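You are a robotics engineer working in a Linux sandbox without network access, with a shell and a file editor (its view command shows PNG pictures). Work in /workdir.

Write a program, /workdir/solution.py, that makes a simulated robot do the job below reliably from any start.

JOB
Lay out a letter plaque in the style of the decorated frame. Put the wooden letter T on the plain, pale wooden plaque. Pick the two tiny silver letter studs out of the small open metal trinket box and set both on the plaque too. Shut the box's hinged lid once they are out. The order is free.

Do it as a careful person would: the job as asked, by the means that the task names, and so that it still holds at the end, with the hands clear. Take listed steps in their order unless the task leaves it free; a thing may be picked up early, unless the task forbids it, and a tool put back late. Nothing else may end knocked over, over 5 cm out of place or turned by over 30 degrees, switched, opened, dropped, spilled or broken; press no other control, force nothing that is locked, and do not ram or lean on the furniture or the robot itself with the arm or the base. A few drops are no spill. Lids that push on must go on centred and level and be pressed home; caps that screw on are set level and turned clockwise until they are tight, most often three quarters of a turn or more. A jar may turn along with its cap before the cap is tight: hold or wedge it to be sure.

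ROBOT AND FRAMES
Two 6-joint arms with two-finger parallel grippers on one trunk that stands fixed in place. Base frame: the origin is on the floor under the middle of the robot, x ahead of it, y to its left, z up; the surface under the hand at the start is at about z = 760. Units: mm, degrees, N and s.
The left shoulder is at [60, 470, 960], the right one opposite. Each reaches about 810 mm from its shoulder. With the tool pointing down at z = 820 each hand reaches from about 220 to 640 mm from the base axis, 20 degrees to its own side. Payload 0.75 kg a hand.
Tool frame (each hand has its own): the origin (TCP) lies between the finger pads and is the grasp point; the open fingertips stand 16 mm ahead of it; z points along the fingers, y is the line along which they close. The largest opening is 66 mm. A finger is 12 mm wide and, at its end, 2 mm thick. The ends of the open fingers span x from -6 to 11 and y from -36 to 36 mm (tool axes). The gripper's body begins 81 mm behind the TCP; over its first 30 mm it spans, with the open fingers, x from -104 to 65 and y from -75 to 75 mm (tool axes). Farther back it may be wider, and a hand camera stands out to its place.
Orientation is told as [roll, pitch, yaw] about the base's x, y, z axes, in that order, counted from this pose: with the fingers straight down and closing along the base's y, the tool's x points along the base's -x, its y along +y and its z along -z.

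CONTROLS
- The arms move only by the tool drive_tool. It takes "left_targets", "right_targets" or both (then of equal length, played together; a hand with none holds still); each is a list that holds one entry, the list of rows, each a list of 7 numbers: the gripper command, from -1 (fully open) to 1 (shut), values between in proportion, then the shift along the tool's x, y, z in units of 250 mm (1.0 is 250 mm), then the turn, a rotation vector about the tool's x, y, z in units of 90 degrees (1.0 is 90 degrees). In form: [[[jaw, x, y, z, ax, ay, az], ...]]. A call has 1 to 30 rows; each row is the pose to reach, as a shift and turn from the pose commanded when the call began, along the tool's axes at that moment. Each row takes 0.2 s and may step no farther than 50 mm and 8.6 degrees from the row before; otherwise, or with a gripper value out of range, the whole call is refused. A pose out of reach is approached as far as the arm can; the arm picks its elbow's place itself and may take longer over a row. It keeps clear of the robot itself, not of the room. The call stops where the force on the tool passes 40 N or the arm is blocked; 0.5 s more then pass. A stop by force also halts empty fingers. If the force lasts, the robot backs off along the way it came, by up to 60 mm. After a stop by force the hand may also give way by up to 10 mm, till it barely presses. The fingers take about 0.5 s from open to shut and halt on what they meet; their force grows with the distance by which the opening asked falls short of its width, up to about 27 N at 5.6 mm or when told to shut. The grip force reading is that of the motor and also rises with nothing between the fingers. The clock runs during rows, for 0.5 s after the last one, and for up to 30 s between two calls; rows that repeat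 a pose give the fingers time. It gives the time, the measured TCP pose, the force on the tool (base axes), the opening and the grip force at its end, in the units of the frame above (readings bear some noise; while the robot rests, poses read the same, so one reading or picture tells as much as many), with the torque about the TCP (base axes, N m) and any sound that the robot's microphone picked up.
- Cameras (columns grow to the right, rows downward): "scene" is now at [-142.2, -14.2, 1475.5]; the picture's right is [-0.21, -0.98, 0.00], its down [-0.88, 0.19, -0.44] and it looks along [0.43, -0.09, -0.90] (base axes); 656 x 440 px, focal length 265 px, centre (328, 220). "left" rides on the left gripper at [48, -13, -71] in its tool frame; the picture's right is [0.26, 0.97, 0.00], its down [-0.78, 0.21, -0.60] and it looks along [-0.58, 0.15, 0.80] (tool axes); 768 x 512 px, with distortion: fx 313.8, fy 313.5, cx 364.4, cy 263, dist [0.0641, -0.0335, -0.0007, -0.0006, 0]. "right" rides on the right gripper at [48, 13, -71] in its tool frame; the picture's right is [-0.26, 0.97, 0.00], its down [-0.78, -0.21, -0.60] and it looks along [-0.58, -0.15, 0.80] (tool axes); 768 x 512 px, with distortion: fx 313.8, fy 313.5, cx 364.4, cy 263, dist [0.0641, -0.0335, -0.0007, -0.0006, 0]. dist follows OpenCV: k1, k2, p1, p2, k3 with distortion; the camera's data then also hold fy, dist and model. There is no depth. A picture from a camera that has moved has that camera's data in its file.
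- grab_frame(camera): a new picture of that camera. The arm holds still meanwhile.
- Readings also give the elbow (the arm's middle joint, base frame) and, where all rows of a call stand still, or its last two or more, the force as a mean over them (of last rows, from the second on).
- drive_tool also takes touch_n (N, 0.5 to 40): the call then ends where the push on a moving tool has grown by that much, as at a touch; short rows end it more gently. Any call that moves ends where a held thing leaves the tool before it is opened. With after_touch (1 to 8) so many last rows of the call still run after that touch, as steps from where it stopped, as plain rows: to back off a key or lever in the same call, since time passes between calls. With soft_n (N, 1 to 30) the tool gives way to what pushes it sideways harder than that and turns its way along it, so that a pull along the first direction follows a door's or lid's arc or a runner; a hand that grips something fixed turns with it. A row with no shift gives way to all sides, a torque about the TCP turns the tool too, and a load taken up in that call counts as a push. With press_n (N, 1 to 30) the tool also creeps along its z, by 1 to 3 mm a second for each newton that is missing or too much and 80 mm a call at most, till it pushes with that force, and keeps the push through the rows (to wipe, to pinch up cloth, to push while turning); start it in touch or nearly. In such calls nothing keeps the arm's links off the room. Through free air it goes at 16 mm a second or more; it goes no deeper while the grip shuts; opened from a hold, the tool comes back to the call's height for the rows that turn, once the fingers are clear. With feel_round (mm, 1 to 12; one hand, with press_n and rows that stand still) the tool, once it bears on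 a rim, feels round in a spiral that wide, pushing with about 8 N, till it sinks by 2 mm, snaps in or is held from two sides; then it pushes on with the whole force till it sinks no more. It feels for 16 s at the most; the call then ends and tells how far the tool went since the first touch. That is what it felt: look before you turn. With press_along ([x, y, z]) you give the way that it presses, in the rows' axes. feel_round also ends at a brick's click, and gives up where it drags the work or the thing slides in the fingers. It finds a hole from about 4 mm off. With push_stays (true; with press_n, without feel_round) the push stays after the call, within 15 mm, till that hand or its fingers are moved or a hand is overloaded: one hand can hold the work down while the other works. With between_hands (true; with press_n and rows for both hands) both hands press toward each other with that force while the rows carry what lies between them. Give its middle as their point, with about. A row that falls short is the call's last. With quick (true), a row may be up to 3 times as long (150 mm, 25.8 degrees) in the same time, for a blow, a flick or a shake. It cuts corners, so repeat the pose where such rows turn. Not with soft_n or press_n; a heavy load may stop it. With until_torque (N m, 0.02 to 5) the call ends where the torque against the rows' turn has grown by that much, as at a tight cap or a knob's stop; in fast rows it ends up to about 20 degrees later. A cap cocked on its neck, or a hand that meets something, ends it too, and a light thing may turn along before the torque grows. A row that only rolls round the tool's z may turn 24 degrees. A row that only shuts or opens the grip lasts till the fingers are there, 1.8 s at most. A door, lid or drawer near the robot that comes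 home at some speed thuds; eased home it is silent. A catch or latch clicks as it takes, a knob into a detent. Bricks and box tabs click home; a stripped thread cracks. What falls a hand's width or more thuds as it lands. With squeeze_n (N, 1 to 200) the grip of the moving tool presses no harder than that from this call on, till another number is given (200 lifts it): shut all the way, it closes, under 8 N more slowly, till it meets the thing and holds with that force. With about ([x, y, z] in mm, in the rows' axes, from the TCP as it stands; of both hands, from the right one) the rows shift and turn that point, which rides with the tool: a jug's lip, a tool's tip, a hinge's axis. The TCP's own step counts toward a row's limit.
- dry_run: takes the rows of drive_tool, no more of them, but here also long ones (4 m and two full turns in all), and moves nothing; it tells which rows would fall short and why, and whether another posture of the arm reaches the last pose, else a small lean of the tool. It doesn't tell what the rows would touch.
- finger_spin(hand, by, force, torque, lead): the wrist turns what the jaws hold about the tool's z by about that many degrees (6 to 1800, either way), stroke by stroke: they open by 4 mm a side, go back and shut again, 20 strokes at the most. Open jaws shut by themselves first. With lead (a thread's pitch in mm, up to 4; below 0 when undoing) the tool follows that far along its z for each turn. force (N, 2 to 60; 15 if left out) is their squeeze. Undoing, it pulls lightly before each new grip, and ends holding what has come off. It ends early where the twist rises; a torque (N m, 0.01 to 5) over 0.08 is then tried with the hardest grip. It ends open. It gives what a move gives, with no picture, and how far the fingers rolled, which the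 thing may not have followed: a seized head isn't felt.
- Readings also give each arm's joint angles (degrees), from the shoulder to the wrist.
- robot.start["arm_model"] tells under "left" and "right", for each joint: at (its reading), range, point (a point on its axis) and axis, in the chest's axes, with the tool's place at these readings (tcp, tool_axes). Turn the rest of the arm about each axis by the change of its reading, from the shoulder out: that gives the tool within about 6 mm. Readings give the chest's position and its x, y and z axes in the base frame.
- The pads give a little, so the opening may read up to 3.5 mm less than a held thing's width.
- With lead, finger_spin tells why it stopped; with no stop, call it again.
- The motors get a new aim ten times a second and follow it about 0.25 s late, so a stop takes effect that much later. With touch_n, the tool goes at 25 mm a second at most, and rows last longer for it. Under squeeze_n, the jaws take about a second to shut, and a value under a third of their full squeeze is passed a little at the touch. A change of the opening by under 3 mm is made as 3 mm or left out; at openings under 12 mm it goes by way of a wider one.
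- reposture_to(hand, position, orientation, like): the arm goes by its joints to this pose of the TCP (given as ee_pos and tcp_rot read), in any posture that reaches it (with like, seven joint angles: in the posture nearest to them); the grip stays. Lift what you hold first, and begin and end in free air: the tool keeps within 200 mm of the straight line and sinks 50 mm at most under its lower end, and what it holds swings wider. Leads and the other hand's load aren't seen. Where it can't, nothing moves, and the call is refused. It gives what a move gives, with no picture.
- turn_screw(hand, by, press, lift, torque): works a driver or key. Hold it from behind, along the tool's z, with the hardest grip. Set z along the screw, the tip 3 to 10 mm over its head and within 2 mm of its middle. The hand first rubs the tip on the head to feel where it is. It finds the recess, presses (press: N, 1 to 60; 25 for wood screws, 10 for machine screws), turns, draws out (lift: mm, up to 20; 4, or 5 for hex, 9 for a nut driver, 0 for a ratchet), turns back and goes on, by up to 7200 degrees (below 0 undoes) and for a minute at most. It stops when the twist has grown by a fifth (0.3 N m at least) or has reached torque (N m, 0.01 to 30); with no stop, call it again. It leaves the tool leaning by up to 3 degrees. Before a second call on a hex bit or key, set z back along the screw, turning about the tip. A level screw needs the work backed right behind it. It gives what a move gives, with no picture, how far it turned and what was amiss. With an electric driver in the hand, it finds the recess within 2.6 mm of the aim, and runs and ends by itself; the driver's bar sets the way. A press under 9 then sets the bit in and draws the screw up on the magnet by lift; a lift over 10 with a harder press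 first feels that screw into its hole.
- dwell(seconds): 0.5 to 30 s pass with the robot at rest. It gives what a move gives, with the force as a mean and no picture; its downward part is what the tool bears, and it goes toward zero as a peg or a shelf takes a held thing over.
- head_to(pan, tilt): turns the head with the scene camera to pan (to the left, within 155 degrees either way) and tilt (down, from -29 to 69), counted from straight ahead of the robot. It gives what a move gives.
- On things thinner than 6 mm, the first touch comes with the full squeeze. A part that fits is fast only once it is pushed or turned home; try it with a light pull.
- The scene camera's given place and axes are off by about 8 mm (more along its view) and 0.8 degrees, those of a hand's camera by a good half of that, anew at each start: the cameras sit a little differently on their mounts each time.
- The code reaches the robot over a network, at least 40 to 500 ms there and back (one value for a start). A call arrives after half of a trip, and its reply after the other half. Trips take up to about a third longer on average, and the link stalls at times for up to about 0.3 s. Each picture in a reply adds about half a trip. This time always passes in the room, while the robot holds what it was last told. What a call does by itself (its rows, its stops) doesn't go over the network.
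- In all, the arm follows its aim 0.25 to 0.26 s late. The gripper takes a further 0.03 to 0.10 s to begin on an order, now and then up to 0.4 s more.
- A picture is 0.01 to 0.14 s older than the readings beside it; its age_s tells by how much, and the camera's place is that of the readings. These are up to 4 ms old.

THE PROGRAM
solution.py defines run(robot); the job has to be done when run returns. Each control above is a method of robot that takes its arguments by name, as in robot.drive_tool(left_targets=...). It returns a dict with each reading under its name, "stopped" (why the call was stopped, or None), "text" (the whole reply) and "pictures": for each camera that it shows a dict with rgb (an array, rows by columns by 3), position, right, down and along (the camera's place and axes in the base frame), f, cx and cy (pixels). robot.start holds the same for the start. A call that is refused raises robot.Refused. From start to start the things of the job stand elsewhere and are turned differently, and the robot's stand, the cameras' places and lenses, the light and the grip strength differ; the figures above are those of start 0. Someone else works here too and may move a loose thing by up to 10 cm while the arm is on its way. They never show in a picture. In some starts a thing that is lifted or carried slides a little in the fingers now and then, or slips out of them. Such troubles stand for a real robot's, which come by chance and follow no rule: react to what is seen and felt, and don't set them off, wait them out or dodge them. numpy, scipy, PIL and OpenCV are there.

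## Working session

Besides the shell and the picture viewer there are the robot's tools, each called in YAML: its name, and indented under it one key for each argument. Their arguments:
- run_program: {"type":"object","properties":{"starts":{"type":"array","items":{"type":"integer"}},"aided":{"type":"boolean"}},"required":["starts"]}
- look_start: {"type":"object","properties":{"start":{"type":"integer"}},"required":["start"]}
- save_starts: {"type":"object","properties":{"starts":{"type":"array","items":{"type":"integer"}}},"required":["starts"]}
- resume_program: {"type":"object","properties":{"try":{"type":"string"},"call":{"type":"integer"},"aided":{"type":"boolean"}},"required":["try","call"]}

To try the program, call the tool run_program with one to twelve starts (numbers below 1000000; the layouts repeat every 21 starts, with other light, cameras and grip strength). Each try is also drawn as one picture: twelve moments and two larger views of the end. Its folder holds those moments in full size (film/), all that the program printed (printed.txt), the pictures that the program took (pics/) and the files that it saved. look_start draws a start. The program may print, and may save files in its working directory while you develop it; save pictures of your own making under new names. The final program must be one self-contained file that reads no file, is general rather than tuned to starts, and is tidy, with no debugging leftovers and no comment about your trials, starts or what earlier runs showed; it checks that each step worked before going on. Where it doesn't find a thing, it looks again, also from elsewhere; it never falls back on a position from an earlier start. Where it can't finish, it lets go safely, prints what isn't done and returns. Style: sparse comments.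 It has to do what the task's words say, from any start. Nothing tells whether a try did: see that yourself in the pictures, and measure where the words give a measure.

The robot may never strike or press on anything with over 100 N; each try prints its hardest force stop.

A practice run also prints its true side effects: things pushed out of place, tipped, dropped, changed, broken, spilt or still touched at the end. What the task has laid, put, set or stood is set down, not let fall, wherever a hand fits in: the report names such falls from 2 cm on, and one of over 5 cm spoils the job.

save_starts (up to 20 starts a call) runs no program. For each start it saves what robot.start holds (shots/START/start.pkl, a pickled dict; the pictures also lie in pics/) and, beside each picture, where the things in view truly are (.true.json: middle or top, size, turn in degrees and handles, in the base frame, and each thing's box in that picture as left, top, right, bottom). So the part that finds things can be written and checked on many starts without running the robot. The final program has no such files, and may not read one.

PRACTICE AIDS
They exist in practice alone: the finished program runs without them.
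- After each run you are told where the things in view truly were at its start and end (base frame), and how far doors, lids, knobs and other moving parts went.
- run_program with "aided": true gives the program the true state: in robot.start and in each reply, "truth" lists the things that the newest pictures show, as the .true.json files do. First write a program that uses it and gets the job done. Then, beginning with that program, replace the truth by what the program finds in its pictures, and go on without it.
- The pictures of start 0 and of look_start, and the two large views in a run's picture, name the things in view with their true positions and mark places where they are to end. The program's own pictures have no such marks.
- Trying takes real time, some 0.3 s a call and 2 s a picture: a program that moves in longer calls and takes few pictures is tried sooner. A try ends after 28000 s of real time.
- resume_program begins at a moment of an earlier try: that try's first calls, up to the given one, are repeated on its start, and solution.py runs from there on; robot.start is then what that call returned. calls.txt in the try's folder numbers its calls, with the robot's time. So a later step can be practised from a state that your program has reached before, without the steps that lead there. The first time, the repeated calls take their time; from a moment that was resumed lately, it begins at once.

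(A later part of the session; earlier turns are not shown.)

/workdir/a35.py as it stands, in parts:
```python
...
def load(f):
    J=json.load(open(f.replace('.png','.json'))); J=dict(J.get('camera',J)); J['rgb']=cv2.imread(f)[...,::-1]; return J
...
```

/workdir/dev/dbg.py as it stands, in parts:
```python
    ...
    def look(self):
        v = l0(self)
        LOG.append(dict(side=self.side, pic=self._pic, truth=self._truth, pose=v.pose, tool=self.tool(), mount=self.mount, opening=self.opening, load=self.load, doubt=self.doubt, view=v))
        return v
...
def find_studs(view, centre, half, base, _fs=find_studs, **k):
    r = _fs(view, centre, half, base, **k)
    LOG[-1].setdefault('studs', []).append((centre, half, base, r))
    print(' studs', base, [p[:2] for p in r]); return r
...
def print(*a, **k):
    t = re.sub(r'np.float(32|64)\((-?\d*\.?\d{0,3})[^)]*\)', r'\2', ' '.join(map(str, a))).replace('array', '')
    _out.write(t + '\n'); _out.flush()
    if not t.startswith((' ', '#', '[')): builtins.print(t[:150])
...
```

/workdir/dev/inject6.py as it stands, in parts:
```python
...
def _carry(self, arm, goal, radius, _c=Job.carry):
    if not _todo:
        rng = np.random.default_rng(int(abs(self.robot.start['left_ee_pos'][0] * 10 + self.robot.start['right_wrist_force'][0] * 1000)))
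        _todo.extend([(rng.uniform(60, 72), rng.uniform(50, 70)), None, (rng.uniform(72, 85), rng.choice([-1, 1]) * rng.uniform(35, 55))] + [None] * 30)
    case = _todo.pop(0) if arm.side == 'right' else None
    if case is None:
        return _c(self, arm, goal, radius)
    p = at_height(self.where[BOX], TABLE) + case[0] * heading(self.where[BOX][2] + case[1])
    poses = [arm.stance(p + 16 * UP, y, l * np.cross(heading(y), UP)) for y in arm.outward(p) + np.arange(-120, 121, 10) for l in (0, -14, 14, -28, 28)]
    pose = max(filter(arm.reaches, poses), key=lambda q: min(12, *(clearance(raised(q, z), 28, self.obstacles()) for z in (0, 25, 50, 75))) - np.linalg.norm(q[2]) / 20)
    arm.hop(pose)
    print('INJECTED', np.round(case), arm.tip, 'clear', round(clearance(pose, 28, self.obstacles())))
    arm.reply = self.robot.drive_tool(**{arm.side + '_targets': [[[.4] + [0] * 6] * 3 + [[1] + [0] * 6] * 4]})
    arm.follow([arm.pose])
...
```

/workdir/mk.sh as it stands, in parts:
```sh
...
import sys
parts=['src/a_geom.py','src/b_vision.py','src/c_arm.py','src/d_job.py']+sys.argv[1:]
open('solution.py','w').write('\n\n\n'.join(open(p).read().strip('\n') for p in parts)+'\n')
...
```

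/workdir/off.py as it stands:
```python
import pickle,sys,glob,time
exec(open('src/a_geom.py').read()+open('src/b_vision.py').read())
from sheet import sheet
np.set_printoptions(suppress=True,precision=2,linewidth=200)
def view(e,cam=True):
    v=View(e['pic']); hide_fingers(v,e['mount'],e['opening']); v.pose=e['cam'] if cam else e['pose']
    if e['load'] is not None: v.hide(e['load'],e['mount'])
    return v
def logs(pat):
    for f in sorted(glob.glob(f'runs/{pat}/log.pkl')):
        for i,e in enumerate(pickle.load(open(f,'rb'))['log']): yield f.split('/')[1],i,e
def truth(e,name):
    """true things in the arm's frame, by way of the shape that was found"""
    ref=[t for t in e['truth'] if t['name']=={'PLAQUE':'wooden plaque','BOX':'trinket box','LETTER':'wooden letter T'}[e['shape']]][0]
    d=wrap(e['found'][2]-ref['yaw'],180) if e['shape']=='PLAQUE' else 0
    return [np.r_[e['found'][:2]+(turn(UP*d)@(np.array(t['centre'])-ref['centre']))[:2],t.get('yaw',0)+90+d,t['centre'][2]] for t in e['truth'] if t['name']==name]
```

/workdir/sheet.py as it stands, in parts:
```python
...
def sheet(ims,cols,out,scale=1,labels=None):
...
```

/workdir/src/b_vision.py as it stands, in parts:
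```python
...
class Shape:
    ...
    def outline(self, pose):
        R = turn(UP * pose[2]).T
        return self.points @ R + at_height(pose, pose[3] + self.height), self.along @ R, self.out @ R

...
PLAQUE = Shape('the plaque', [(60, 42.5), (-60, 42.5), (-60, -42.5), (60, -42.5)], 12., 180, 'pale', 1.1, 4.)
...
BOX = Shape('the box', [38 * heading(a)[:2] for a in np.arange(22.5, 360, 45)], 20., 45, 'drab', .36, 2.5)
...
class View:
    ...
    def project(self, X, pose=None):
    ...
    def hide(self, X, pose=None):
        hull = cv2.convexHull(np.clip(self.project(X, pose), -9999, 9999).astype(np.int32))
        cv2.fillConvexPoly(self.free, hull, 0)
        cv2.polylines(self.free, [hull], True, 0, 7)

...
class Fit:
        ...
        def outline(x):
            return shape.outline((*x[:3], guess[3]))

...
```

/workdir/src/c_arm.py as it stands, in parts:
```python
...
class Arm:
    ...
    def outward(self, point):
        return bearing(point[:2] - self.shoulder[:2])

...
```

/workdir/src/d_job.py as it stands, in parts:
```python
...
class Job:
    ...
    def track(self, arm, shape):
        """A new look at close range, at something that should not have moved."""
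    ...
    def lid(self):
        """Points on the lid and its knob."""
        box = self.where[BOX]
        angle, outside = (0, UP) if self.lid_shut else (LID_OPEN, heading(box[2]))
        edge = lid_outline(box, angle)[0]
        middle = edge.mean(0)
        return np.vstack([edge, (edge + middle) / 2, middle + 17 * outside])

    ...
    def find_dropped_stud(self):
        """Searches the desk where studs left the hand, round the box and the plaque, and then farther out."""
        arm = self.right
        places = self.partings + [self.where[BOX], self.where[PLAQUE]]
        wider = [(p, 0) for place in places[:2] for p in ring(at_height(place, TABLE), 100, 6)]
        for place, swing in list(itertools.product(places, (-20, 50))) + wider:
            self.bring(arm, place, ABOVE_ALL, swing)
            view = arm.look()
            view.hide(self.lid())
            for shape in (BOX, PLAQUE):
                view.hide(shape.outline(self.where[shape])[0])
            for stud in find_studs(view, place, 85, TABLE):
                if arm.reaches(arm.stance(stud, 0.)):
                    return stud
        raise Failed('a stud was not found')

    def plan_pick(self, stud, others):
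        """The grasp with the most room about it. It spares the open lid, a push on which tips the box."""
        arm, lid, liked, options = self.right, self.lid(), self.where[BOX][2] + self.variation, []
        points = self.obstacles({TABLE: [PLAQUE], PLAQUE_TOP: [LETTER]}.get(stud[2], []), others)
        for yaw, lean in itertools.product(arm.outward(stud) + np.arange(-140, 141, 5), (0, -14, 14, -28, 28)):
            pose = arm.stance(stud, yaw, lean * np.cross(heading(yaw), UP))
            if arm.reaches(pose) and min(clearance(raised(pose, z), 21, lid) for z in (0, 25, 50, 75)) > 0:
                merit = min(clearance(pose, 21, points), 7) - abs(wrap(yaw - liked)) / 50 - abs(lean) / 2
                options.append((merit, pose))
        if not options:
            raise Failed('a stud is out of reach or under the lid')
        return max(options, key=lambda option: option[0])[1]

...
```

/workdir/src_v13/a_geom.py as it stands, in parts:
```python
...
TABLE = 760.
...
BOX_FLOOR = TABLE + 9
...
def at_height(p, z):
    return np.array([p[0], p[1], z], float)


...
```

run_program:
  starts: [430,435,428,421]
  aided: true

```text
start 430: the program ran to its end; ended at 472 s after 222 calls; force stops 0; side effects: none; picture: runs/027_start430/film.png
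truly, at the start (base frame, mm): wooden letter T middle [369.0, 159.0, 764.0], turned -75.0 degrees; wooden plaque middle [326.0, 40.0, 766.0], turned 32.0 degrees; letter stud middle [386.0, -86.0, 771.0], turned -90.0 degrees; letter stud middle [378.0, -111.0, 771.0], turned -90.0 degrees; trinket box lid middle [409.0, -55.0, 816.0], turned to 105.0 degrees (shut 0.0, open 105.0); trinket box middle [390.0, -100.0, 770.0], turned -90.0 degrees; chipboard scrap middle [490.0, -151.0, 761.0], turned -65.0 degrees; hole press lever middle [516.0, -360.0, 895.0], turned to -0.0 degrees (shut 0.0, open 30.0); chipboard scrap middle [482.0, -280.0, 761.0], turned -20.0 degrees; self-adhesive rose middle [570.0, -230.0, 766.0], turned -16.0 degrees; waxed backing card middle [580.0, -208.0, 760.0], turned -98.0 degrees; self-adhesive rose middle [590.0, -185.0, 766.0], turned -53.0 degrees; hole press pin middle [565.0, -360.0, 830.0], slid to -0.0 (shut 0.0, open 22.0); hole press middle [552.0, -360.0, 810.0], turned -90.0 degrees; sequin pot lid middle [643.0, 2.0, 778.0], turned -90.0 degrees; sequin pot middle [643.0, 2.0, 769.0], turned -90.0 degrees
truly, at the end (base frame, mm): wooden letter T middle [325.0, 38.0, 776.0], turned -148.0 degrees; wooden plaque middle [326.0, 41.0, 766.0], turned 32.0 degrees; letter stud middle [352.0, 57.0, 774.0], turned 166.0 degrees; letter stud middle [295.0, 27.0, 774.0], turned -101.0 degrees; trinket box lid middle [395.0, -96.0, 783.0], turned to -0.0 degrees (shut 0.0, open 105.0); hole press lever middle [516.0, -360.0, 895.0], turned to -0.0 degrees (shut 0.0, open 30.0); embosser crank middle [493.0, -640.0, 872.0], turned to 0.0 degrees (shut 0.0, open 720.0); rubber stamp middle [500.0, 490.0, 774.0], turned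 -90.0 degrees; hole press pin middle [565.0, -360.0, 830.0], slid to -0.0 (shut 0.0, open 22.0); ink pad middle [540.0, 380.0, 768.0], turned -90.0 degrees; chipboard scrap middle [482.0, -280.0, 761.0], turned -20.0 degrees; rubber stamp middle [555.0, 490.0, 774.0], turned -85.0 degrees; hole press middle [552.0, -360.0, 810.0], turned -90.0 degrees; chipboard scrap middle [551.0, 289.0, 761.0], turned -105.0 degrees; embosser bed middle [575.0, -578.0, 798.0], slid to 0.0 (shut 0.0, open 120.0); right desk drawer middle [381.0, -500.0, 653.0], slid to 0.0 (shut 0.0, open 320.0)
truly, parts that move: trinket box lid turns from 0 (shut) to 105 (open) degrees: 105 at the start, -0 to 105 on the way, -0 at the end; hole press lever turns from 0 (shut) to 30 (open) degrees: -0 at the start, -0 to -0 on the way, -0 at the end; hole press pin slides from 0 (shut) to 22 (open) mm: -0 at the start, -0 to -0 on the way, -0 at the end; embosser crank turns from 0 (shut) to 720 (open) degrees: 0 at the start, 0 to 0 on the way, 0 at the end; embosser bed slides from 0 (shut) to 120 (open) mm: 0 at the start, 0 to 0 on the way, 0 at the end; embosser roller turns from 0 (shut) to 360 (open) degrees: -0 at the start, -0 to -0 on the way, -0 at the end; left desk drawer slides from 0 (shut) to 320 (open) mm: 0 at the start, 0 to 0 on the way, 0 at the end; roller yoke slides from 0 (shut) to 3 (open) mm: -0 at the start, -0 to -0 on the way, -0 at the end
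PLAN [376.3 -77.5 769. ] 81 lean 0 lid 0
INJECTED [66. 64.] [343.  -46.4 775.6] clear 13
Setback: it slipped out of the fingers
PLAN [ 371.7 -100.8  769. ] 40 lean 0 lid 8
PLAN [338.  -42.6 760. ] 72 lean 14 lid 7
INJECTED [ 78. -46.] [462.  -66.6 776.2] clear 18
Setback: it slipped out of the fingers
PLAN [460.7 -65.1 760. ] 140 lean 14 lid 2
Done.

start 435: the program ran to its end; ended at 457 s after 227 calls; force stops 0; side effects: none; picture: runs/027_start435/film.png
truly, at the start (base frame, mm): wooden letter T middle [378.0, 199.0, 764.0], turned -63.0 degrees; wooden plaque middle [294.0, -77.0, 766.0], turned 116.0 degrees; letter stud middle [386.0, -186.0, 771.0], turned -90.0 degrees; letter stud middle [378.0, -211.0, 771.0], turned -90.0 degrees; trinket box lid middle [409.0, -155.0, 816.0], turned to 105.0 degrees (shut 0.0, open 105.0); hole press lever middle [516.0, -460.0, 895.0], turned to -0.0 degrees (shut 0.0, open 30.0); trinket box middle [390.0, -200.0, 770.0], turned -90.0 degrees; chipboard scrap middle [490.0, -251.0, 761.0], turned -65.0 degrees; chipboard scrap middle [482.0, -380.0, 761.0], turned -20.0 degrees; self-adhesive rose middle [570.0, -330.0, 766.0], turned -16.0 degrees; waxed backing card middle [580.0, -308.0, 760.0], turned -98.0 degrees; self-adhesive rose middle [590.0, -285.0, 766.0], turned -53.0 degrees; hole press middle [552.0, -460.0, 810.0], turned -90.0 degrees; pink craft mat middle [608.0, -50.0, 761.0], turned -103.0 degrees; chipboard scrap middle [551.0, 189.0, 761.0], turned -105.0 degrees; sequin pot lid middle [643.0, -98.0, 778.0], turned -90.0 degrees
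truly, at the end (base frame, mm): wooden letter T middle [286.0, -60.0, 776.0], turned -154.0 degrees; wooden plaque middle [294.0, -73.0, 766.0], turned 116.0 degrees; letter stud middle [313.0, -111.0, 774.0], turned -140.0 degrees; letter stud middle [305.0, -45.0, 774.0], turned -102.0 degrees; trinket box lid middle [396.0, -200.0, 783.0], turned to -0.0 degrees (shut 0.0, open 105.0); hole press lever middle [516.0, -460.0, 895.0], turned to -0.0 degrees (shut 0.0, open 30.0); rubber stamp middle [500.0, 390.0, 774.0], turned -90.0 degrees; chipboard scrap middle [482.0, -380.0, 761.0], turned -20.0 degrees; hole press pin middle [565.0, -460.0, 830.0], slid to -0.0 (shut 0.0, open 22.0); trinket box middle [396.0, -200.0, 770.0], turned -91.0 degrees; rubber stamp middle [555.0, 390.0, 774.0], turned -85.0 degrees; hole press middle [552.0, -460.0, 810.0], turned -90.0 degrees; chipboard scrap middle [490.0, -251.0, 761.0], turned -65.0 degrees; ink pad middle [540.0, 280.0, 768.0], turned -90.0 degrees; self-adhesive rose middle [570.0, -330.0, 766.0], turned -16.0 degrees; embosser crank middle [493.0, -740.0, 872.0], turned to 0.0 degrees (shut 0.0, open 720.0)
truly, parts that move: trinket box lid turns from 0 (shut) to 105 (open) degrees: 105 at the start, -0 to 105 on the way, -0 at the end; hole press lever turns from 0 (shut) to 30 (open) degrees: -0 at the start, -0 to -0 on the way, -0 at the end; embosser crank turns from 0 (shut) to 720 (open) degrees: 0 at the start, 0 to 0 on the way, 0 at the end; hole press pin slides from 0 (shut) to 22 (open) mm: -0 at the start, -0 to -0 on the way, -0 at the end; middle desk drawer slides from 0 (shut) to 320 (open) mm: 0 at the start, 0 to 0 on the way, 0 at the end; left desk drawer slides from 0 (shut) to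 320 (open) mm: 0 at the start, 0 to 0 on the way, 0 at the end; right desk drawer slides from 0 (shut) to 320 (open) mm: 0 at the start, 0 to 0 on the way, 0 at the end; pencil box lid turns from 0 (shut) to 100 (open) degrees: -0 at the start, -0 to -0 on the way, -0 at the end
PLAN [ 390.5 -180.5  769. ] 76 lean 0 lid 3
INJECTED [66. 65.] [ 354.4 -152.3  773.4] clear 15
Setback: it slipped out of the fingers
PLAN [ 387.3 -205.   769. ] 39 lean 0 lid 8
PLAN [ 348.2 -142.1  760. ] 74 lean 14 lid 5
INJECTED [ 84. -52.] [ 486.2 -173.9  778.2] clear 14
Setback: it slipped out of the fingers
PLAN [ 484.1 -175.1  760. ] 120 lean 14 lid 8
Done.

start 428: the program ran to its end; ended at 460 s after 219 calls; force stops 0; side effects: none; picture: runs/027_start428/film.png
truly, at the start (base frame, mm): wooden letter T middle [476.0, 221.0, 764.0], turned -82.0 degrees; wooden plaque middle [444.0, 57.0, 766.0], turned -134.0 degrees; letter stud middle [478.0, -111.0, 771.0], turned -90.0 degrees; trinket box lid middle [509.0, -55.0, 816.0], turned to 105.0 degrees (shut 0.0, open 105.0); trinket box middle [490.0, -100.0, 770.0], turned -90.0 degrees; hole press lever middle [616.0, -360.0, 895.0], turned to -0.0 degrees (shut 0.0, open 30.0); chipboard scrap middle [590.0, -151.0, 761.0], turned -65.0 degrees; chipboard scrap middle [582.0, -280.0, 761.0], turned -20.0 degrees; hole press pin middle [665.0, -360.0, 830.0], slid to -0.0 (shut 0.0, open 22.0); self-adhesive rose middle [670.0, -230.0, 766.0], turned -16.0 degrees; waxed backing card middle [680.0, -208.0, 760.0], turned -98.0 degrees; self-adhesive rose middle [690.0, -185.0, 766.0], turned -53.0 degrees; hole press middle [652.0, -360.0, 810.0], turned -90.0 degrees; middle desk drawer middle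 [481.0, 50.0, 653.0], slid to 0.0 (shut 0.0, open 320.0)
truly, at the end (base frame, mm): wooden letter T middle [447.0, 56.0, 776.0], turned -134.0 degrees; wooden plaque middle [444.0, 58.0, 766.0], turned -135.0 degrees; letter stud middle [407.0, 56.0, 774.0], turned -78.0 degrees; letter stud middle [422.0, 38.0, 774.0], turned -77.0 degrees; trinket box lid middle [490.0, -102.0, 783.0], turned to -0.0 degrees (shut 0.0, open 105.0); hole press lever middle [616.0, -360.0, 895.0], turned to -0.0 degrees (shut 0.0, open 30.0); embosser crank middle [593.0, -640.0, 872.0], turned to 0.0 degrees (shut 0.0, open 720.0); rubber stamp middle [600.0, 490.0, 774.0], turned -90.0 degrees; right desk drawer middle [481.0, -500.0, 653.0], slid to 0.0 (shut 0.0, open 320.0); chipboard scrap middle [582.0, -280.0, 761.0], turned -20.0 degrees; ink pad middle [640.0, 380.0, 768.0], turned -90.0 degrees; hole press pin middle [665.0, -360.0, 830.0], slid to -0.0 (shut 0.0, open 22.0)
truly, parts that move: trinket box lid turns from 0 (shut) to 105 (open) degrees: 105 at the start, -0 to 105 on the way, -0 at the end; hole press lever turns from 0 (shut) to 30 (open) degrees: -0 at the start, -0 to -0 on the way, -0 at the end; hole press pin slides from 0 (shut) to 22 (open) mm: -0 at the start, -0 to -0 on the way, -0 at the end; middle desk drawer slides from 0 (shut) to 320 (open) mm: 0 at the start, 0 to 0 on the way, 0 at the end; embosser crank turns from 0 (shut) to 720 (open) degrees: 0 at the start, 0 to 0 on the way, 0 at the end; right desk drawer slides from 0 (shut) to 320 (open) mm: 0 at the start, 0 to 0 on the way, 0 at the end; left desk drawer slides from 0 (shut) to 320 (open) mm: 0 at the start, 0 to 0 on the way, 0 at the end
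PLAN [511.6 -69.8 769. ] 87 lean 4 lid 2
INJECTED [62. 56.] [480.2 -31.9 776.4] clear 13
Setback: it slipped out of the fingers
PLAN [502.  -93.3 769. ] 40 lean 0 lid 8
PLAN [479.6 -33.5 760. ] -9 lean 14 lid 7
INJECTED [74. 50.] [479.4 -18.3 776.6] clear 12
Setback: it slipped out of the fingers
PLAN [473.5 -17.8 760. ] -2 lean 6 lid 2
Done.

start 421: the program ran to its end; ended at 648 s after 354 calls; force stops 0; side effects: none; picture: runs/027_start421/film.png
truly, at the start (base frame, mm): wooden letter T middle [451.0, 223.0, 764.0], turned 140.0 degrees; wooden plaque middle [440.0, -68.0, 766.0], turned -131.0 degrees; letter stud middle [486.0, -186.0, 771.0], turned -90.0 degrees; letter stud middle [478.0, -211.0, 771.0], turned -90.0 degrees; trinket box lid middle [509.0, -155.0, 816.0], turned to 105.0 degrees (shut 0.0, open 105.0); trinket box middle [490.0, -200.0, 770.0], turned -90.0 degrees; middle desk drawer middle [481.0, -50.0, 653.0], slid to 0.0 (shut 0.0, open 320.0); chipboard scrap middle [590.0, -251.0, 761.0], turned -65.0 degrees; hole press lever middle [616.0, -460.0, 895.0], turned to -0.0 degrees (shut 0.0, open 30.0); chipboard scrap middle [582.0, -379.0, 761.0], turned -20.0 degrees; chipboard scrap middle [651.0, 189.0, 761.0], turned -105.0 degrees; pink craft mat middle [708.0, -50.0, 761.0], turned -103.0 degrees; ink pad middle [640.0, 280.0, 768.0], turned -90.0 degrees; self-adhesive rose middle [670.0, -330.0, 766.0], turned -16.0 degrees; waxed backing card middle [680.0, -307.0, 760.0], turned -98.0 degrees; self-adhesive rose middle [690.0, -285.0, 766.0], turned -53.0 degrees
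truly, at the end (base frame, mm): wooden letter T middle [449.0, -63.0, 776.0], turned 51.0 degrees; wooden plaque middle [448.0, -59.0, 766.0], turned -129.0 degrees; letter stud middle [473.0, -44.0, 774.0], turned -118.0 degrees; letter stud middle [435.0, -89.0, 774.0], turned -83.0 degrees; trinket box lid middle [499.0, -200.0, 783.0], turned to -0.0 degrees (shut 0.0, open 105.0); hole press lever middle [616.0, -460.0, 895.0], turned to -0.0 degrees (shut 0.0, open 30.0); rubber stamp middle [600.0, 390.0, 774.0], turned -90.0 degrees; chipboard scrap middle [582.0, -379.0, 761.0], turned -20.0 degrees; trinket box middle [499.0, -200.0, 770.0], turned -84.0 degrees; hole press pin middle [665.0, -460.0, 830.0], slid to -0.0 (shut 0.0, open 22.0); left desk drawer middle [481.0, 500.0, 653.0], slid to 0.0 (shut 0.0, open 320.0); ink pad middle [640.0, 280.0, 768.0], turned -90.0 degrees; rubber stamp middle [655.0, 390.0, 774.0], turned -85.0 degrees; right desk drawer middle [481.0, -600.0, 653.0], slid to 0.0 (shut 0.0, open 320.0); hole press middle [653.0, -460.0, 810.0], turned -90.0 degrees; chipboard scrap middle [590.0, -251.0, 761.0], turned -65.0 degrees
truly, parts that move: trinket box lid turns from 0 (shut) to 105 (open) degrees: 105 at the start, -0 to 105 on the way, -0 at the end; middle desk drawer slides from 0 (shut) to 320 (open) mm: 0 at the start, 0 to 0 on the way, 0 at the end; hole press lever turns from 0 (shut) to 30 (open) degrees: -0 at the start, -0 to -0 on the way, -0 at the end; hole press pin slides from 0 (shut) to 22 (open) mm: -0 at the start, -0 to -0 on the way, -0 at the end; left desk drawer slides from 0 (shut) to 320 (open) mm: 0 at the start, 0 to 0 on the way, 0 at the end; right desk drawer slides from 0 (shut) to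 320 (open) mm: 0 at the start, 0 to 0 on the way, 0 at the end; embosser crank turns from 0 (shut) to 720 (open) degrees: 0 at the start, 0 to 0 on the way, 0 at the end; pencil box lid turns from 0 (shut) to 100 (open) degrees: -0 at the start, -0 to -0 on the way, -0 at the end
PLAN [ 492.  -155.3  769. ] 76 lean 0 lid 3
INJECTED [71. 67.] [ 445.3 -119.1  777. ] clear 15
Setback: it slipped out of the fingers
PLAN [ 485.8 -179.4  769. ] 39 lean 0 lid 8
PLAN [ 439.2 -113.9  760. ] 93 lean 14 lid 1
Setback: a finger landed beside the stud
PLAN [ 441.7 -115.4  760. ] 88 lean 14 lid 2
Setback: a finger landed beside the stud
PLAN [ 440.7 -115.9  760. ] 88 lean 14 lid 2
Setback: a finger landed beside the stud
PLAN [ 441.2 -113.9  760. ] 83 lean 14 lid 3
Setback: a finger landed beside the stud
PLAN [ 441.7 -115.4  760. ] 78 lean 14 lid 5
INJECTED [ 82. -45.] [ 580.2 -141.9  776. ] clear 12
Setback: it slipped out of the fingers
PLAN [ 580.9 -140.3  760. ] 117 lean 31 lid 8
Setback: a finger landed beside the stud
PLAN [ 584.9 -141.8  760. ] 97 lean 10 lid 24
Setback: the grasp missed
PLAN [ 594.9 -146.8  760. ] 46 lean 14 lid 11
Done.
```

```bash
cd /workdir && awk '/^PLAN/{n++} n==3||n==8||n==9{print}' runs/027_start421/dbg.txt | grep -v "grip 66" | cut -c1-135 | awk '/^PLAN/{c=0} c++<20' ; python - <<'P'
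exec(open('off.py').read())
L=pickle.load(open('runs/027_start421/log.pkl','rb'))['log']
I=[i for i,e in enumerate(L) if any(b==760 and h<20 for c,h,b,r in e.get('studs',[]))][1::2]
sheet([L[i]['pic']['rgb'][60:330,200:560,::-1].copy() for i in I],4,'v/s.png',1,I)
P
```

```text
PLAN [ 439.2 -113.9  760. ] 93 lean 14 lid 1
 grip 21 -> 20.5 0.0 [407.7 -84.5 885. ]
 mv r [ 439.2 -113.9  885. ] 93 ln 14 err [0.5 0.1 1.1] rot 0.4 F 21 w 20.5  t 243
 mv r [ 439.2 -113.9  808. ] 93 ln 14 err [-0.1 -0.1  0.2] rot 0.2 F 7 w 20.5  t 244
 studs 760.0 [([ 449.2, -112.9])]
 mv r [ 449.2 -111.6  786. ] 93 ln 14 err [-1.2  0.3 -1.2] rot 0.5 F 17 w 20.5  t 246
 studs 760.0 [([ 449.2, -112.1])]
 mv r [ 449.1 -110.9  776. ] 93 ln 14 err [2.  0.1 1. ] rot 0.4 F 6 w 20.5  t 247
 mv r [ 449.1 -110.9  770.7] 93 ln 14 err [2.2 0.  4.7] rot 0.5 F 12 w 20.7  t 249
 mv r [ 451.3 -110.9  769.7] 93 ln 14 err [0.8 0.5 5.3] rot 0.6 F 23 w 21.1  t 250
 touch 13.8 then [ 3.   0.5 15. ]
Setback: a finger landed beside the stud
 mv r [ 452.1 -110.4  885. ] 93 ln 14 err [ -1.   -2.  -13.2] rot 1.3 F 9 w 20.5  t 253
 mv r [ 452.1 -110.4  885. ] 93 ln 14 err [-0.2  1.3  2.5] rot 0.1 F 10 w 20.5  t 254
 mv r [415.2 -41.7 885. ] 24 ln 0 err [-0.9  0.2 -1.7] rot 0.3 F 22 w 65.3  t 264
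#25 see PLAQUE [443.  -36.4  47.8 760. ] corr [-0.4 -1.3] -0.6 now [-3.7 -2.7 -1.8] -2.9 sd [0.6 0.9 1.1]
 studs 780.0 [([426.3, -64.3])]
 studs 772.0 [([429. , -64.9]), ([ 439. , -110.9])]
 mv r [ 476.  -168.8  885. ] 9 ln 0 err [-0.5  0.6  0.1] rot 0.3 F 23 w 65.3  t 267
#26 see BOX [ 503.3 -172.3   65.7  760. ] corr [0.2 0.7] 1.5 now [-3.5 -2.  -1.8] -1.4 sd [0.8 0.9 1.1]
PLAN [ 580.9 -140.3  760. ] 117 lean 31 lid 8
 grip 21 -> 20.8 0.0 [ 563.1 -172.9  884.1]
 mv r [ 580.9 -140.3  885. ] 117 ln 32 err [-0.   0.4  3.1] rot 0.5 F 9 w 20.8  t 454
 mv r [ 580.9 -140.3  808. ] 117 ln 31 err [ 0.9  0.4 -2.9] rot 0.1 F 22 w 20.8  t 456
 studs 760.0 [([ 586.9, -135.3])]
 mv r [ 586.6 -132.7  786. ] 117 ln 31 err [-2.   0.4  1.7] rot 0.1 F 27 w 20.8  t 457
 studs 760.0 [([ 584.6, -134.7])]
 mv r [ 584.4 -132.1  776. ] 117 ln 31 err [0.3 0.1 0.6] rot 0.1 F 7 w 20.8  t 458
 mv r [ 584.4 -132.1  771. ] 117 ln 31 err [-0.2  0.4  2.7] rot 0.2 F 32 w 21.6  t 460
 mv r [ 584.4 -132.1  769.3] 117 ln 31 err [0.8 0.6 4.2] rot 0.8 F 19 w 22.0  t 461
 mv r [ 585.2 -131.5  769.1] 117 ln 31 err [0.5 0.7 4.2] rot 0.1 F 39 w 22.7  t 462
 touch 10.7 then [ 1.3  1.3 13.3]
Setback: a finger landed beside the stud
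 mv r [ 585.7 -130.8  885. ] 117 ln 33 err [ -2.1  -1.1 -16.3] rot 1.0 F 9 w 20.8  t 465
 mv r [ 585.7 -130.8  885. ] 117 ln 33 err [-0.7 -1.1  0.3] rot 0.1 F 9 w 20.8  t 466
 mv r [ 484.6 -192.3  885. ] 59 ln 0 err [1.  0.3 1.2] rot 0.6 F 22 w 65.6  t 475
#51 see BOX [ 502.5 -169.8   71.5  760. ] corr [0.7 0.7] -0.1 now [-3.5 -1.1 -1.8] -2.2 sd [1.  1.  1.3]
 lid [ 502.5 -169.8   71.5  760. ]
 studs 769.0 []
 grip 0 -> 0.0 18.0 [ 483.  -192.6  885.9]
PLAN [ 584.9 -141.8  760. ] 97 lean 10 lid 24
 grip 21 -> 20.9 0.0 [ 546.5 -158.5  886.9]
 mv r [ 584.9 -141.8  886.9] 97 ln 16 err [-0.2  0.7 -1.1] rot 0.2 F 27 w 20.9  t 553
 mv r [ 584.9 -141.8  808. ] 97 ln 10 err [-1.7 -1.   0.2] rot 0.2 F 28 w 20.9  t 555
 studs 760.0 [([ 581.9, -142.3])]
 mv r [ 582.6 -141.8  786. ] 97 ln 10 err [-1.   0.1  0. ] rot 0.4 F 8 w 20.9  t 556
 studs 760.0 [([ 581.1, -141.8])]
 mv r [ 581.8 -141.4  776. ] 97 ln 10 err [0.4 0.7 1.5] rot 0.3 F 6 w 20.9  t 557
 mv r [ 581.8 -141.4  770.9] 97 ln 10 err [-0.7  0.5 -3.7] rot 0.5 F 8 w 20.9  t 559
 mv r [ 581.8 -141.4  764.7] 97 ln 10 err [ 1.9 -0.1  1.9] rot 0.3 F 28 w 20.9  t 560
 mv r [ 583.7 -141.4  764. ] 97 ln 10 err [0.  0.3 0.9] rot 0.2 F 7 w 20.9  t 561
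 mv r [ 581.8 -141.4  762.4] 97 ln 10 err [ 1.  -0.4  1.1] rot 0.2 F 30 w 20.9  t 562
 mv r [ 582.8 -141.8  761. ] 97 ln 10 err [0.4 0.3 2.4] rot 0.3 F 12 w 21.4  t 563
 mv r [ 583.2 -141.5  760.9] 97 ln 10 err [0.4 0.  2.2] rot 0.6 F 33 w 21.7  t 564
 mv r [ 583.7 -141.5  766.2] 97 ln 10 err [-0.  -0.1 -2.6] rot 0.3 F 9 w 20.9  t 566
 touch 2.3 then [ 1.8 -0.2  3.6]
 grip 0 -> 0.0 19.8 [ 584.4 -141.1  766.4]
Setback: the grasp missed
 grip 9.0 -> 10.0 0.1 [ 585.4 -140.8  766.9]
 mv r [ 585.4 -140.8  885. ] 97 ln 14 err [ -2.7  -1.2 -10.4] rot 1.4 F 10 w 10.0  t 572
```

View /workdir/v/s.png

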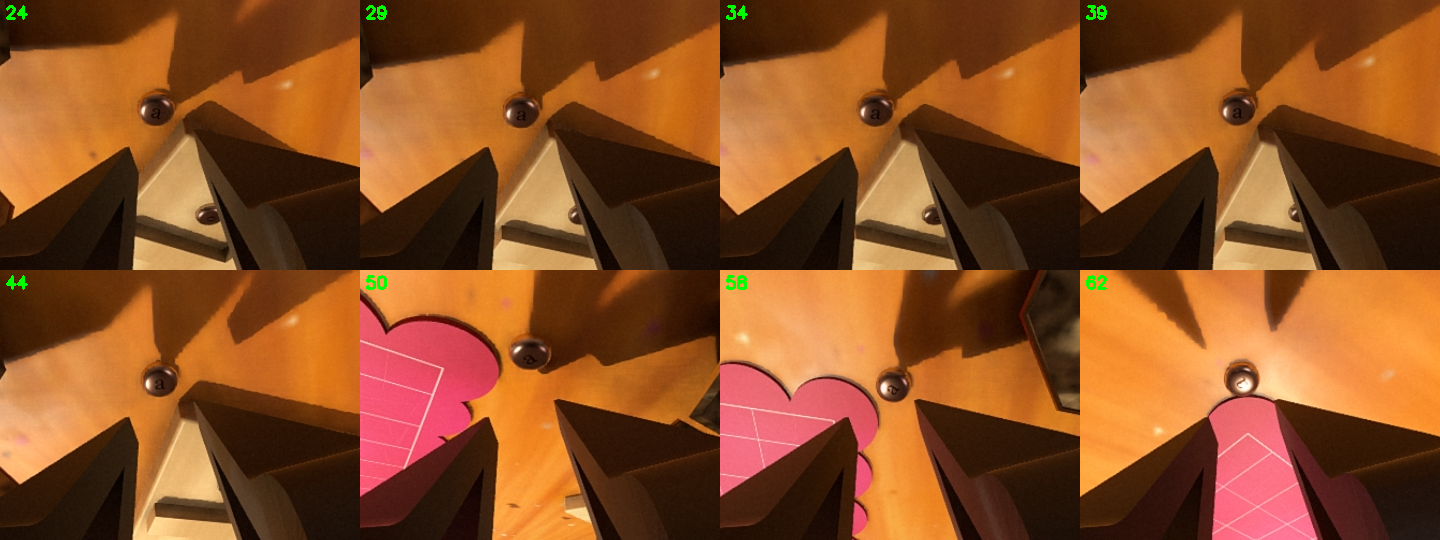

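```bash
cd /workdir && python - <<'P'
p='src/d_job.py'; s=open(p).read()
def rep(a,b):
    global s
    assert s.count(a)==1,(s.count(a),a); s=s.replace(a,b)
rep('''            view = arm.look()
            view.hide(self.lid())
            for shape in (BOX, PLAQUE):
                view.hide(shape.outline(self.where[shape])[0])
            for stud in find_studs(view, place, 85, TABLE):
''','''            for shape in (BOX, PLAQUE):
                with contextlib.suppress(Failed):
                    self.track(arm, shape)
            for points in (self.lid(), BOX.outline(self.where[BOX])[0], PLAQUE.outline(self.where[PLAQUE])[0]):
                arm.view.hide(points)
            for stud in find_studs(arm.view, place, 85, TABLE):
''')
rep("(0, -14, 14, -28, 28)):","(0, -14, 14)):")
rep('''        for yaw, lean in itertools.product(arm.outward(stud)''','''        margin = 0 if stud[2] == BOX_FLOOR else 4
        for yaw, lean in itertools.product(arm.outward(stud)''')
rep("for z in (0, 25, 50, 75)) > 0:","for z in (0, 25, 50, 75)) > margin:")
open(p,'w').write(s)
P
sed -i 's/rng.choice(\[-1, 1\]) \* rng.uniform(35, 55))/rng.choice([-1, 1]) * rng.uniform(35, 55) - 8 * 0)/' dev/inject6.py
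awk 'length>120' src/*.py; ./mk.sh dev/dbg.py dev/inject6.py && echo built
```

```text
built
```

run_program:
  starts: [421,430,424]
  aided: true

```text
start 421: the program ran to its end; ended at 518 s after 285 calls; force stops 0; side effects: none; picture: runs/028_start421/film.png
truly, at the start (base frame, mm): wooden letter T middle [451.0, 223.0, 764.0], turned 140.0 degrees; wooden plaque middle [440.0, -68.0, 766.0], turned -131.0 degrees; letter stud middle [486.0, -186.0, 771.0], turned -90.0 degrees; letter stud middle [478.0, -211.0, 771.0], turned -90.0 degrees; trinket box lid middle [509.0, -155.0, 816.0], turned to 105.0 degrees (shut 0.0, open 105.0); trinket box middle [490.0, -200.0, 770.0], turned -90.0 degrees; middle desk drawer middle [481.0, -50.0, 653.0], slid to 0.0 (shut 0.0, open 320.0); chipboard scrap middle [590.0, -251.0, 761.0], turned -65.0 degrees; hole press lever middle [616.0, -460.0, 895.0], turned to -0.0 degrees (shut 0.0, open 30.0); chipboard scrap middle [582.0, -379.0, 761.0], turned -20.0 degrees; chipboard scrap middle [651.0, 189.0, 761.0], turned -105.0 degrees; pink craft mat middle [708.0, -50.0, 761.0], turned -103.0 degrees; ink pad middle [640.0, 280.0, 768.0], turned -90.0 degrees; self-adhesive rose middle [670.0, -330.0, 766.0], turned -16.0 degrees; waxed backing card middle [680.0, -307.0, 760.0], turned -98.0 degrees; self-adhesive rose middle [690.0, -285.0, 766.0], turned -53.0 degrees
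truly, at the end (base frame, mm): wooden letter T middle [439.0, -71.0, 776.0], turned 49.0 degrees; wooden plaque middle [440.0, -67.0, 766.0], turned -131.0 degrees; letter stud middle [424.0, -99.0, 774.0], turned -59.0 degrees; letter stud middle [465.0, -51.0, 774.0], turned -86.0 degrees; trinket box lid middle [499.0, -202.0, 783.0], turned to -0.0 degrees (shut 0.0, open 105.0); hole press lever middle [616.0, -460.0, 895.0], turned to -0.0 degrees (shut 0.0, open 30.0); rubber stamp middle [600.0, 390.0, 774.0], turned -90.0 degrees; chipboard scrap middle [582.0, -379.0, 761.0], turned -20.0 degrees; trinket box middle [499.0, -202.0, 770.0], turned -93.0 degrees; hole press pin middle [665.0, -460.0, 830.0], slid to -0.0 (shut 0.0, open 22.0); left desk drawer middle [481.0, 500.0, 653.0], slid to 0.0 (shut 0.0, open 320.0); ink pad middle [640.0, 280.0, 768.0], turned -90.0 degrees; rubber stamp middle [655.0, 390.0, 774.0], turned -85.0 degrees; embosser crank middle [593.0, -740.0, 872.0], turned to 0.0 degrees (shut 0.0, open 720.0); right desk drawer middle [481.0, -600.0, 653.0], slid to 0.0 (shut 0.0, open 320.0); chipboard scrap middle [590.0, -251.0, 761.0], turned -65.0 degrees
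truly, parts that move: trinket box lid turns from 0 (shut) to 105 (open) degrees: 105 at the start, -0 to 105 on the way, -0 at the end; middle desk drawer slides from 0 (shut) to 320 (open) mm: 0 at the start, 0 to 0 on the way, 0 at the end; hole press lever turns from 0 (shut) to 30 (open) degrees: -0 at the start, -0 to -0 on the way, -0 at the end; hole press pin slides from 0 (shut) to 22 (open) mm: -0 at the start, -0 to -0 on the way, -0 at the end; left desk drawer slides from 0 (shut) to 320 (open) mm: 0 at the start, 0 to 0 on the way, 0 at the end; right desk drawer slides from 0 (shut) to 320 (open) mm: 0 at the start, 0 to 0 on the way, 0 at the end; embosser crank turns from 0 (shut) to 720 (open) degrees: 0 at the start, 0 to 0 on the way, 0 at the end; pencil box lid turns from 0 (shut) to 100 (open) degrees: -0 at the start, -0 to -0 on the way, -0 at the end
PLAN [ 492.4 -154.4  769. ] 76 lean 0 lid 2
INJECTED [71. 67.] [ 443.4 -117.3  777.3] clear 15
Setback: it slipped out of the fingers
PLAN [ 486.2 -178.   769. ] 39 lean 0 lid 8
PLAN [ 447.7 -117.6  760. ] -43 lean 14 lid 15
INJECTED [ 82. -45.] [ 578.9 -149.1  776.9] clear 14
Setback: it slipped out of the fingers
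Setback: a stud is out of reach or under the lid
Setback: a stud is out of reach or under the lid
Setback: a stud is out of reach or under the lid
Setback: a stud is out of reach or under the lid
Setback: a stud is out of reach or under the lid
PLAN [ 571.4 -146.4  760. ] 87 lean 4 lid 12
Done.

start 430: the program ran to its end; ended at 585 s after 282 calls; force stops 0; side effects: none; picture: runs/028_start430/film.png
truly, at the start (base frame, mm): wooden letter T middle [369.0, 159.0, 764.0], turned -75.0 degrees; wooden plaque middle [326.0, 40.0, 766.0], turned 32.0 degrees; letter stud middle [386.0, -86.0, 771.0], turned -90.0 degrees; letter stud middle [378.0, -111.0, 771.0], turned -90.0 degrees; trinket box lid middle [409.0, -55.0, 816.0], turned to 105.0 degrees (shut 0.0, open 105.0); trinket box middle [390.0, -100.0, 770.0], turned -90.0 degrees; chipboard scrap middle [490.0, -151.0, 761.0], turned -65.0 degrees; hole press lever middle [516.0, -360.0, 895.0], turned to -0.0 degrees (shut 0.0, open 30.0); chipboard scrap middle [482.0, -280.0, 761.0], turned -20.0 degrees; self-adhesive rose middle [570.0, -230.0, 766.0], turned -16.0 degrees; waxed backing card middle [580.0, -208.0, 760.0], turned -98.0 degrees; self-adhesive rose middle [590.0, -185.0, 766.0], turned -53.0 degrees; hole press pin middle [565.0, -360.0, 830.0], slid to -0.0 (shut 0.0, open 22.0); hole press middle [552.0, -360.0, 810.0], turned -90.0 degrees; sequin pot lid middle [643.0, 2.0, 778.0], turned -90.0 degrees; sequin pot middle [643.0, 2.0, 769.0], turned -90.0 degrees
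truly, at the end (base frame, mm): wooden letter T middle [325.0, 38.0, 776.0], turned -149.0 degrees; wooden plaque middle [326.0, 40.0, 766.0], turned 32.0 degrees; letter stud middle [352.0, 57.0, 774.0], turned -164.0 degrees; letter stud middle [297.0, 25.0, 774.0], turned -101.0 degrees; trinket box lid middle [398.0, -101.0, 783.0], turned to -0.0 degrees (shut 0.0, open 105.0); hole press lever middle [516.0, -360.0, 895.0], turned to -0.0 degrees (shut 0.0, open 30.0); embosser crank middle [493.0, -640.0, 872.0], turned to 0.0 degrees (shut 0.0, open 720.0); rubber stamp middle [500.0, 490.0, 774.0], turned -90.0 degrees; hole press pin middle [565.0, -360.0, 830.0], slid to -0.0 (shut 0.0, open 22.0); ink pad middle [540.0, 380.0, 768.0], turned -90.0 degrees; chipboard scrap middle [482.0, -280.0, 761.0], turned -20.0 degrees; hole press middle [552.0, -360.0, 810.0], turned -90.0 degrees; rubber stamp middle [555.0, 490.0, 774.0], turned -85.0 degrees; chipboard scrap middle [551.0, 289.0, 761.0], turned -105.0 degrees; embosser bed middle [575.0, -578.0, 798.0], slid to 0.0 (shut 0.0, open 120.0); right desk drawer middle [381.0, -500.0, 653.0], slid to 0.0 (shut 0.0, open 320.0)
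truly, parts that move: trinket box lid turns from 0 (shut) to 105 (open) degrees: 105 at the start, -0 to 105 on the way, -0 at the end; hole press lever turns from 0 (shut) to 30 (open) degrees: -0 at the start, -0 to -0 on the way, -0 at the end; hole press pin slides from 0 (shut) to 22 (open) mm: -0 at the start, -0 to -0 on the way, -0 at the end; embosser crank turns from 0 (shut) to 720 (open) degrees: 0 at the start, 0 to 0 on the way, 0 at the end; embosser bed slides from 0 (shut) to 120 (open) mm: 0 at the start, 0 to 0 on the way, 0 at the end; embosser roller turns from 0 (shut) to 360 (open) degrees: -0 at the start, -0 to -0 on the way, -0 at the end; left desk drawer slides from 0 (shut) to 320 (open) mm: 0 at the start, 0 to 0 on the way, 0 at the end; roller yoke slides from 0 (shut) to 3 (open) mm: -0 at the start, -0 to -0 on the way, -0 at the end
PLAN [379.7 -76.5 769. ] 76 lean 0 lid 3
INJECTED [66. 64.] [343.  -44.4 773. ] clear 13
Setback: it slipped out of the fingers
PLAN [ 375.9 -102.6  769. ] 44 lean 0 lid 8
PLAN [341.4 -42.4 760. ] 62 lean 14 lid 7
INJECTED [ 78. -46.] [468.1 -72.2 776.3] clear 18
Setback: it slipped out of the fingers
PLAN [473.3 -72.8 760. ] 129 lean 15 lid 9
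STOP stopped in row 5 (right hand): the held thing left the tool; the commanded pose is now the measured one
Setback: it slipped out of the fingers
PLAN [482.4 -67.  760. ] 124 lean 16 lid 7
Setback: the stud is not where it was
PLAN [481.8 -68.3 760. ] 124 lean 15 lid 8
Done.

start 424: the program ran to its end; ended at 492 s after 247 calls; force stops 0; side effects: none; picture: runs/028_start424/film.png
truly, at the start (base frame, mm): wooden letter T middle [441.0, 177.0, 764.0], turned -155.0 degrees; wooden plaque middle [368.0, 41.0, 766.0], turned 6.0 degrees; letter stud middle [386.0, -86.0, 771.0], turned -90.0 degrees; letter stud middle [378.0, -111.0, 771.0], turned -90.0 degrees; trinket box lid middle [409.0, -55.0, 816.0], turned to 105.0 degrees (shut 0.0, open 105.0); trinket box middle [390.0, -100.0, 770.0], turned -90.0 degrees; chipboard scrap middle [490.0, -151.0, 761.0], turned -65.0 degrees; hole press lever middle [516.0, -360.0, 895.0], turned to -0.0 degrees (shut 0.0, open 30.0); chipboard scrap middle [482.0, -280.0, 761.0], turned -20.0 degrees; self-adhesive rose middle [570.0, -230.0, 766.0], turned -16.0 degrees; waxed backing card middle [580.0, -208.0, 760.0], turned -98.0 degrees; self-adhesive rose middle [590.0, -185.0, 766.0], turned -53.0 degrees; hole press pin middle [565.0, -360.0, 830.0], slid to -0.0 (shut 0.0, open 22.0); chipboard scrap middle [551.0, 289.0, 761.0], turned -105.0 degrees; pink craft mat middle [608.0, 50.0, 761.0], turned -103.0 degrees; hole press middle [552.0, -360.0, 810.0], turned -90.0 degrees
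truly, at the end (base frame, mm): wooden letter T middle [368.0, 38.0, 776.0], turned -174.0 degrees; wooden plaque middle [365.0, 41.0, 766.0], turned 5.0 degrees; letter stud middle [325.0, 25.0, 774.0], turned -75.0 degrees; letter stud middle [333.0, 43.0, 774.0], turned -75.0 degrees; trinket box lid middle [396.0, -99.0, 783.0], turned to -0.0 degrees (shut 0.0, open 105.0); hole press lever middle [516.0, -360.0, 895.0], turned to -0.0 degrees (shut 0.0, open 30.0); rubber stamp middle [500.0, 490.0, 774.0], turned -90.0 degrees; embosser crank middle [493.0, -640.0, 872.0], turned to 0.0 degrees (shut 0.0, open 720.0); hole press pin middle [565.0, -360.0, 830.0], slid to -0.0 (shut 0.0, open 22.0); ink pad middle [540.0, 380.0, 768.0], turned -90.0 degrees; chipboard scrap middle [482.0, -280.0, 761.0], turned -20.0 degrees; hole press middle [552.0, -360.0, 810.0], turned -90.0 degrees; rubber stamp middle [555.0, 490.0, 774.0], turned -85.0 degrees; right desk drawer middle [381.0, -500.0, 653.0], slid to 0.0 (shut 0.0, open 320.0); chipboard scrap middle [551.0, 289.0, 761.0], turned -105.0 degrees; embosser bed middle [575.0, -578.0, 798.0], slid to 0.0 (shut 0.0, open 120.0)
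truly, parts that move: trinket box lid turns from 0 (shut) to 105 (open) degrees: 105 at the start, -0 to 105 on the way, -0 at the end; hole press lever turns from 0 (shut) to 30 (open) degrees: -0 at the start, -0 to -0 on the way, -0 at the end; hole press pin slides from 0 (shut) to 22 (open) mm: -0 at the start, -0 to -0 on the way, -0 at the end; embosser crank turns from 0 (shut) to 720 (open) degrees: 0 at the start, 0 to 0 on the way, 0 at the end; embosser bed slides from 0 (shut) to 120 (open) mm: 0 at the start, 0 to 0 on the way, 0 at the end; embosser roller turns from 0 (shut) to 360 (open) degrees: -0 at the start, -0 to -0 on the way, -0 at the end; left desk drawer slides from 0 (shut) to 320 (open) mm: 0 at the start, 0 to 0 on the way, 0 at the end; roller yoke slides from 0 (shut) to 3 (open) mm: -0 at the start, -0 to -0 on the way, -0 at the end
PLAN [412.5 -87.3 769. ] 77 lean 0 lid 3
INJECTED [68. 68.] [367.3 -52.5 776.8] clear 16
Setback: it slipped out of the fingers
PLAN [ 405.3 -111.9  769. ] 41 lean 0 lid 8
PLAN [365.  -52.7 760. ] 74 lean 14 lid 7
INJECTED [ 76. -48.] [495.4 -79.8 777.4] clear 18
Setback: it slipped out of the fingers
PLAN [497.8 -80.2 760. ] 127 lean 14 lid 7
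Setback: the stud is not where it was
PLAN [ 475.3 -158.7  760. ] 42 lean 0 lid 8
Done.
```

```bash
cd /workdir && python - <<'P'
exec(open('off.py').read())
ims=[];labs=[]
for n in (430,424):
    L=pickle.load(open(f'runs/028_start{n}/log.pkl','rb'))['log']
    for i,e in enumerate(L):
        for c,h,b,r in e.get('studs',[]):
            if b==760 and h<20 and not r:
                for k in (i-2,i-1,i):
                    print(n,k,[np.round(t['centre']).tolist() for t in L[k]['truth'] if t['name']=='letter stud'],[(np.round(c),np.round(r)) for c,h,b,r in L[k].get('studs',[])])
                for k in (i-1,i):
                    im=L[k]['pic']['rgb'][...,::-1].copy(); u=view(L[k]).project(at_height(c,762.5)); cv2.circle(im,tuple(u.astype(int).tolist()),30,(0,255,0),1); ims.append(im[:380,100:660]); labs.append(f'{n} {k}')
sheet(ims,2,'v/s.png',1.1,labs)
P
```

```text
430 39 [[487.0, -71.0, 763.0], [297.0, 25.0, 774.0]] [(array([470., -70., 794.]), array([[482., -67., 760.]]))]
430 40 [[487.0, -71.0, 763.0], [297.0, 25.0, 774.0]] [(array([482., -67., 760.]), array([[482., -66., 760.]]))]
430 41 [[487.0, -71.0, 763.0], [297.0, 25.0, 774.0]] [(array([482., -65., 760.]), array([], dtype=float64))]
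424 34 [[470.0, -76.0, 762.0], [333.0, 43.0, 774.0]] []
424 35 [[470.0, -76.0, 762.0], [333.0, 43.0, 774.0]] [(array([496., -80., 778.]), array([[498., -80., 760.]]))]
424 36 [[448.0, -153.0, 762.0], [333.0, 43.0, 774.0]] [(array([498., -80., 760.]), array([], dtype=float64))]
```

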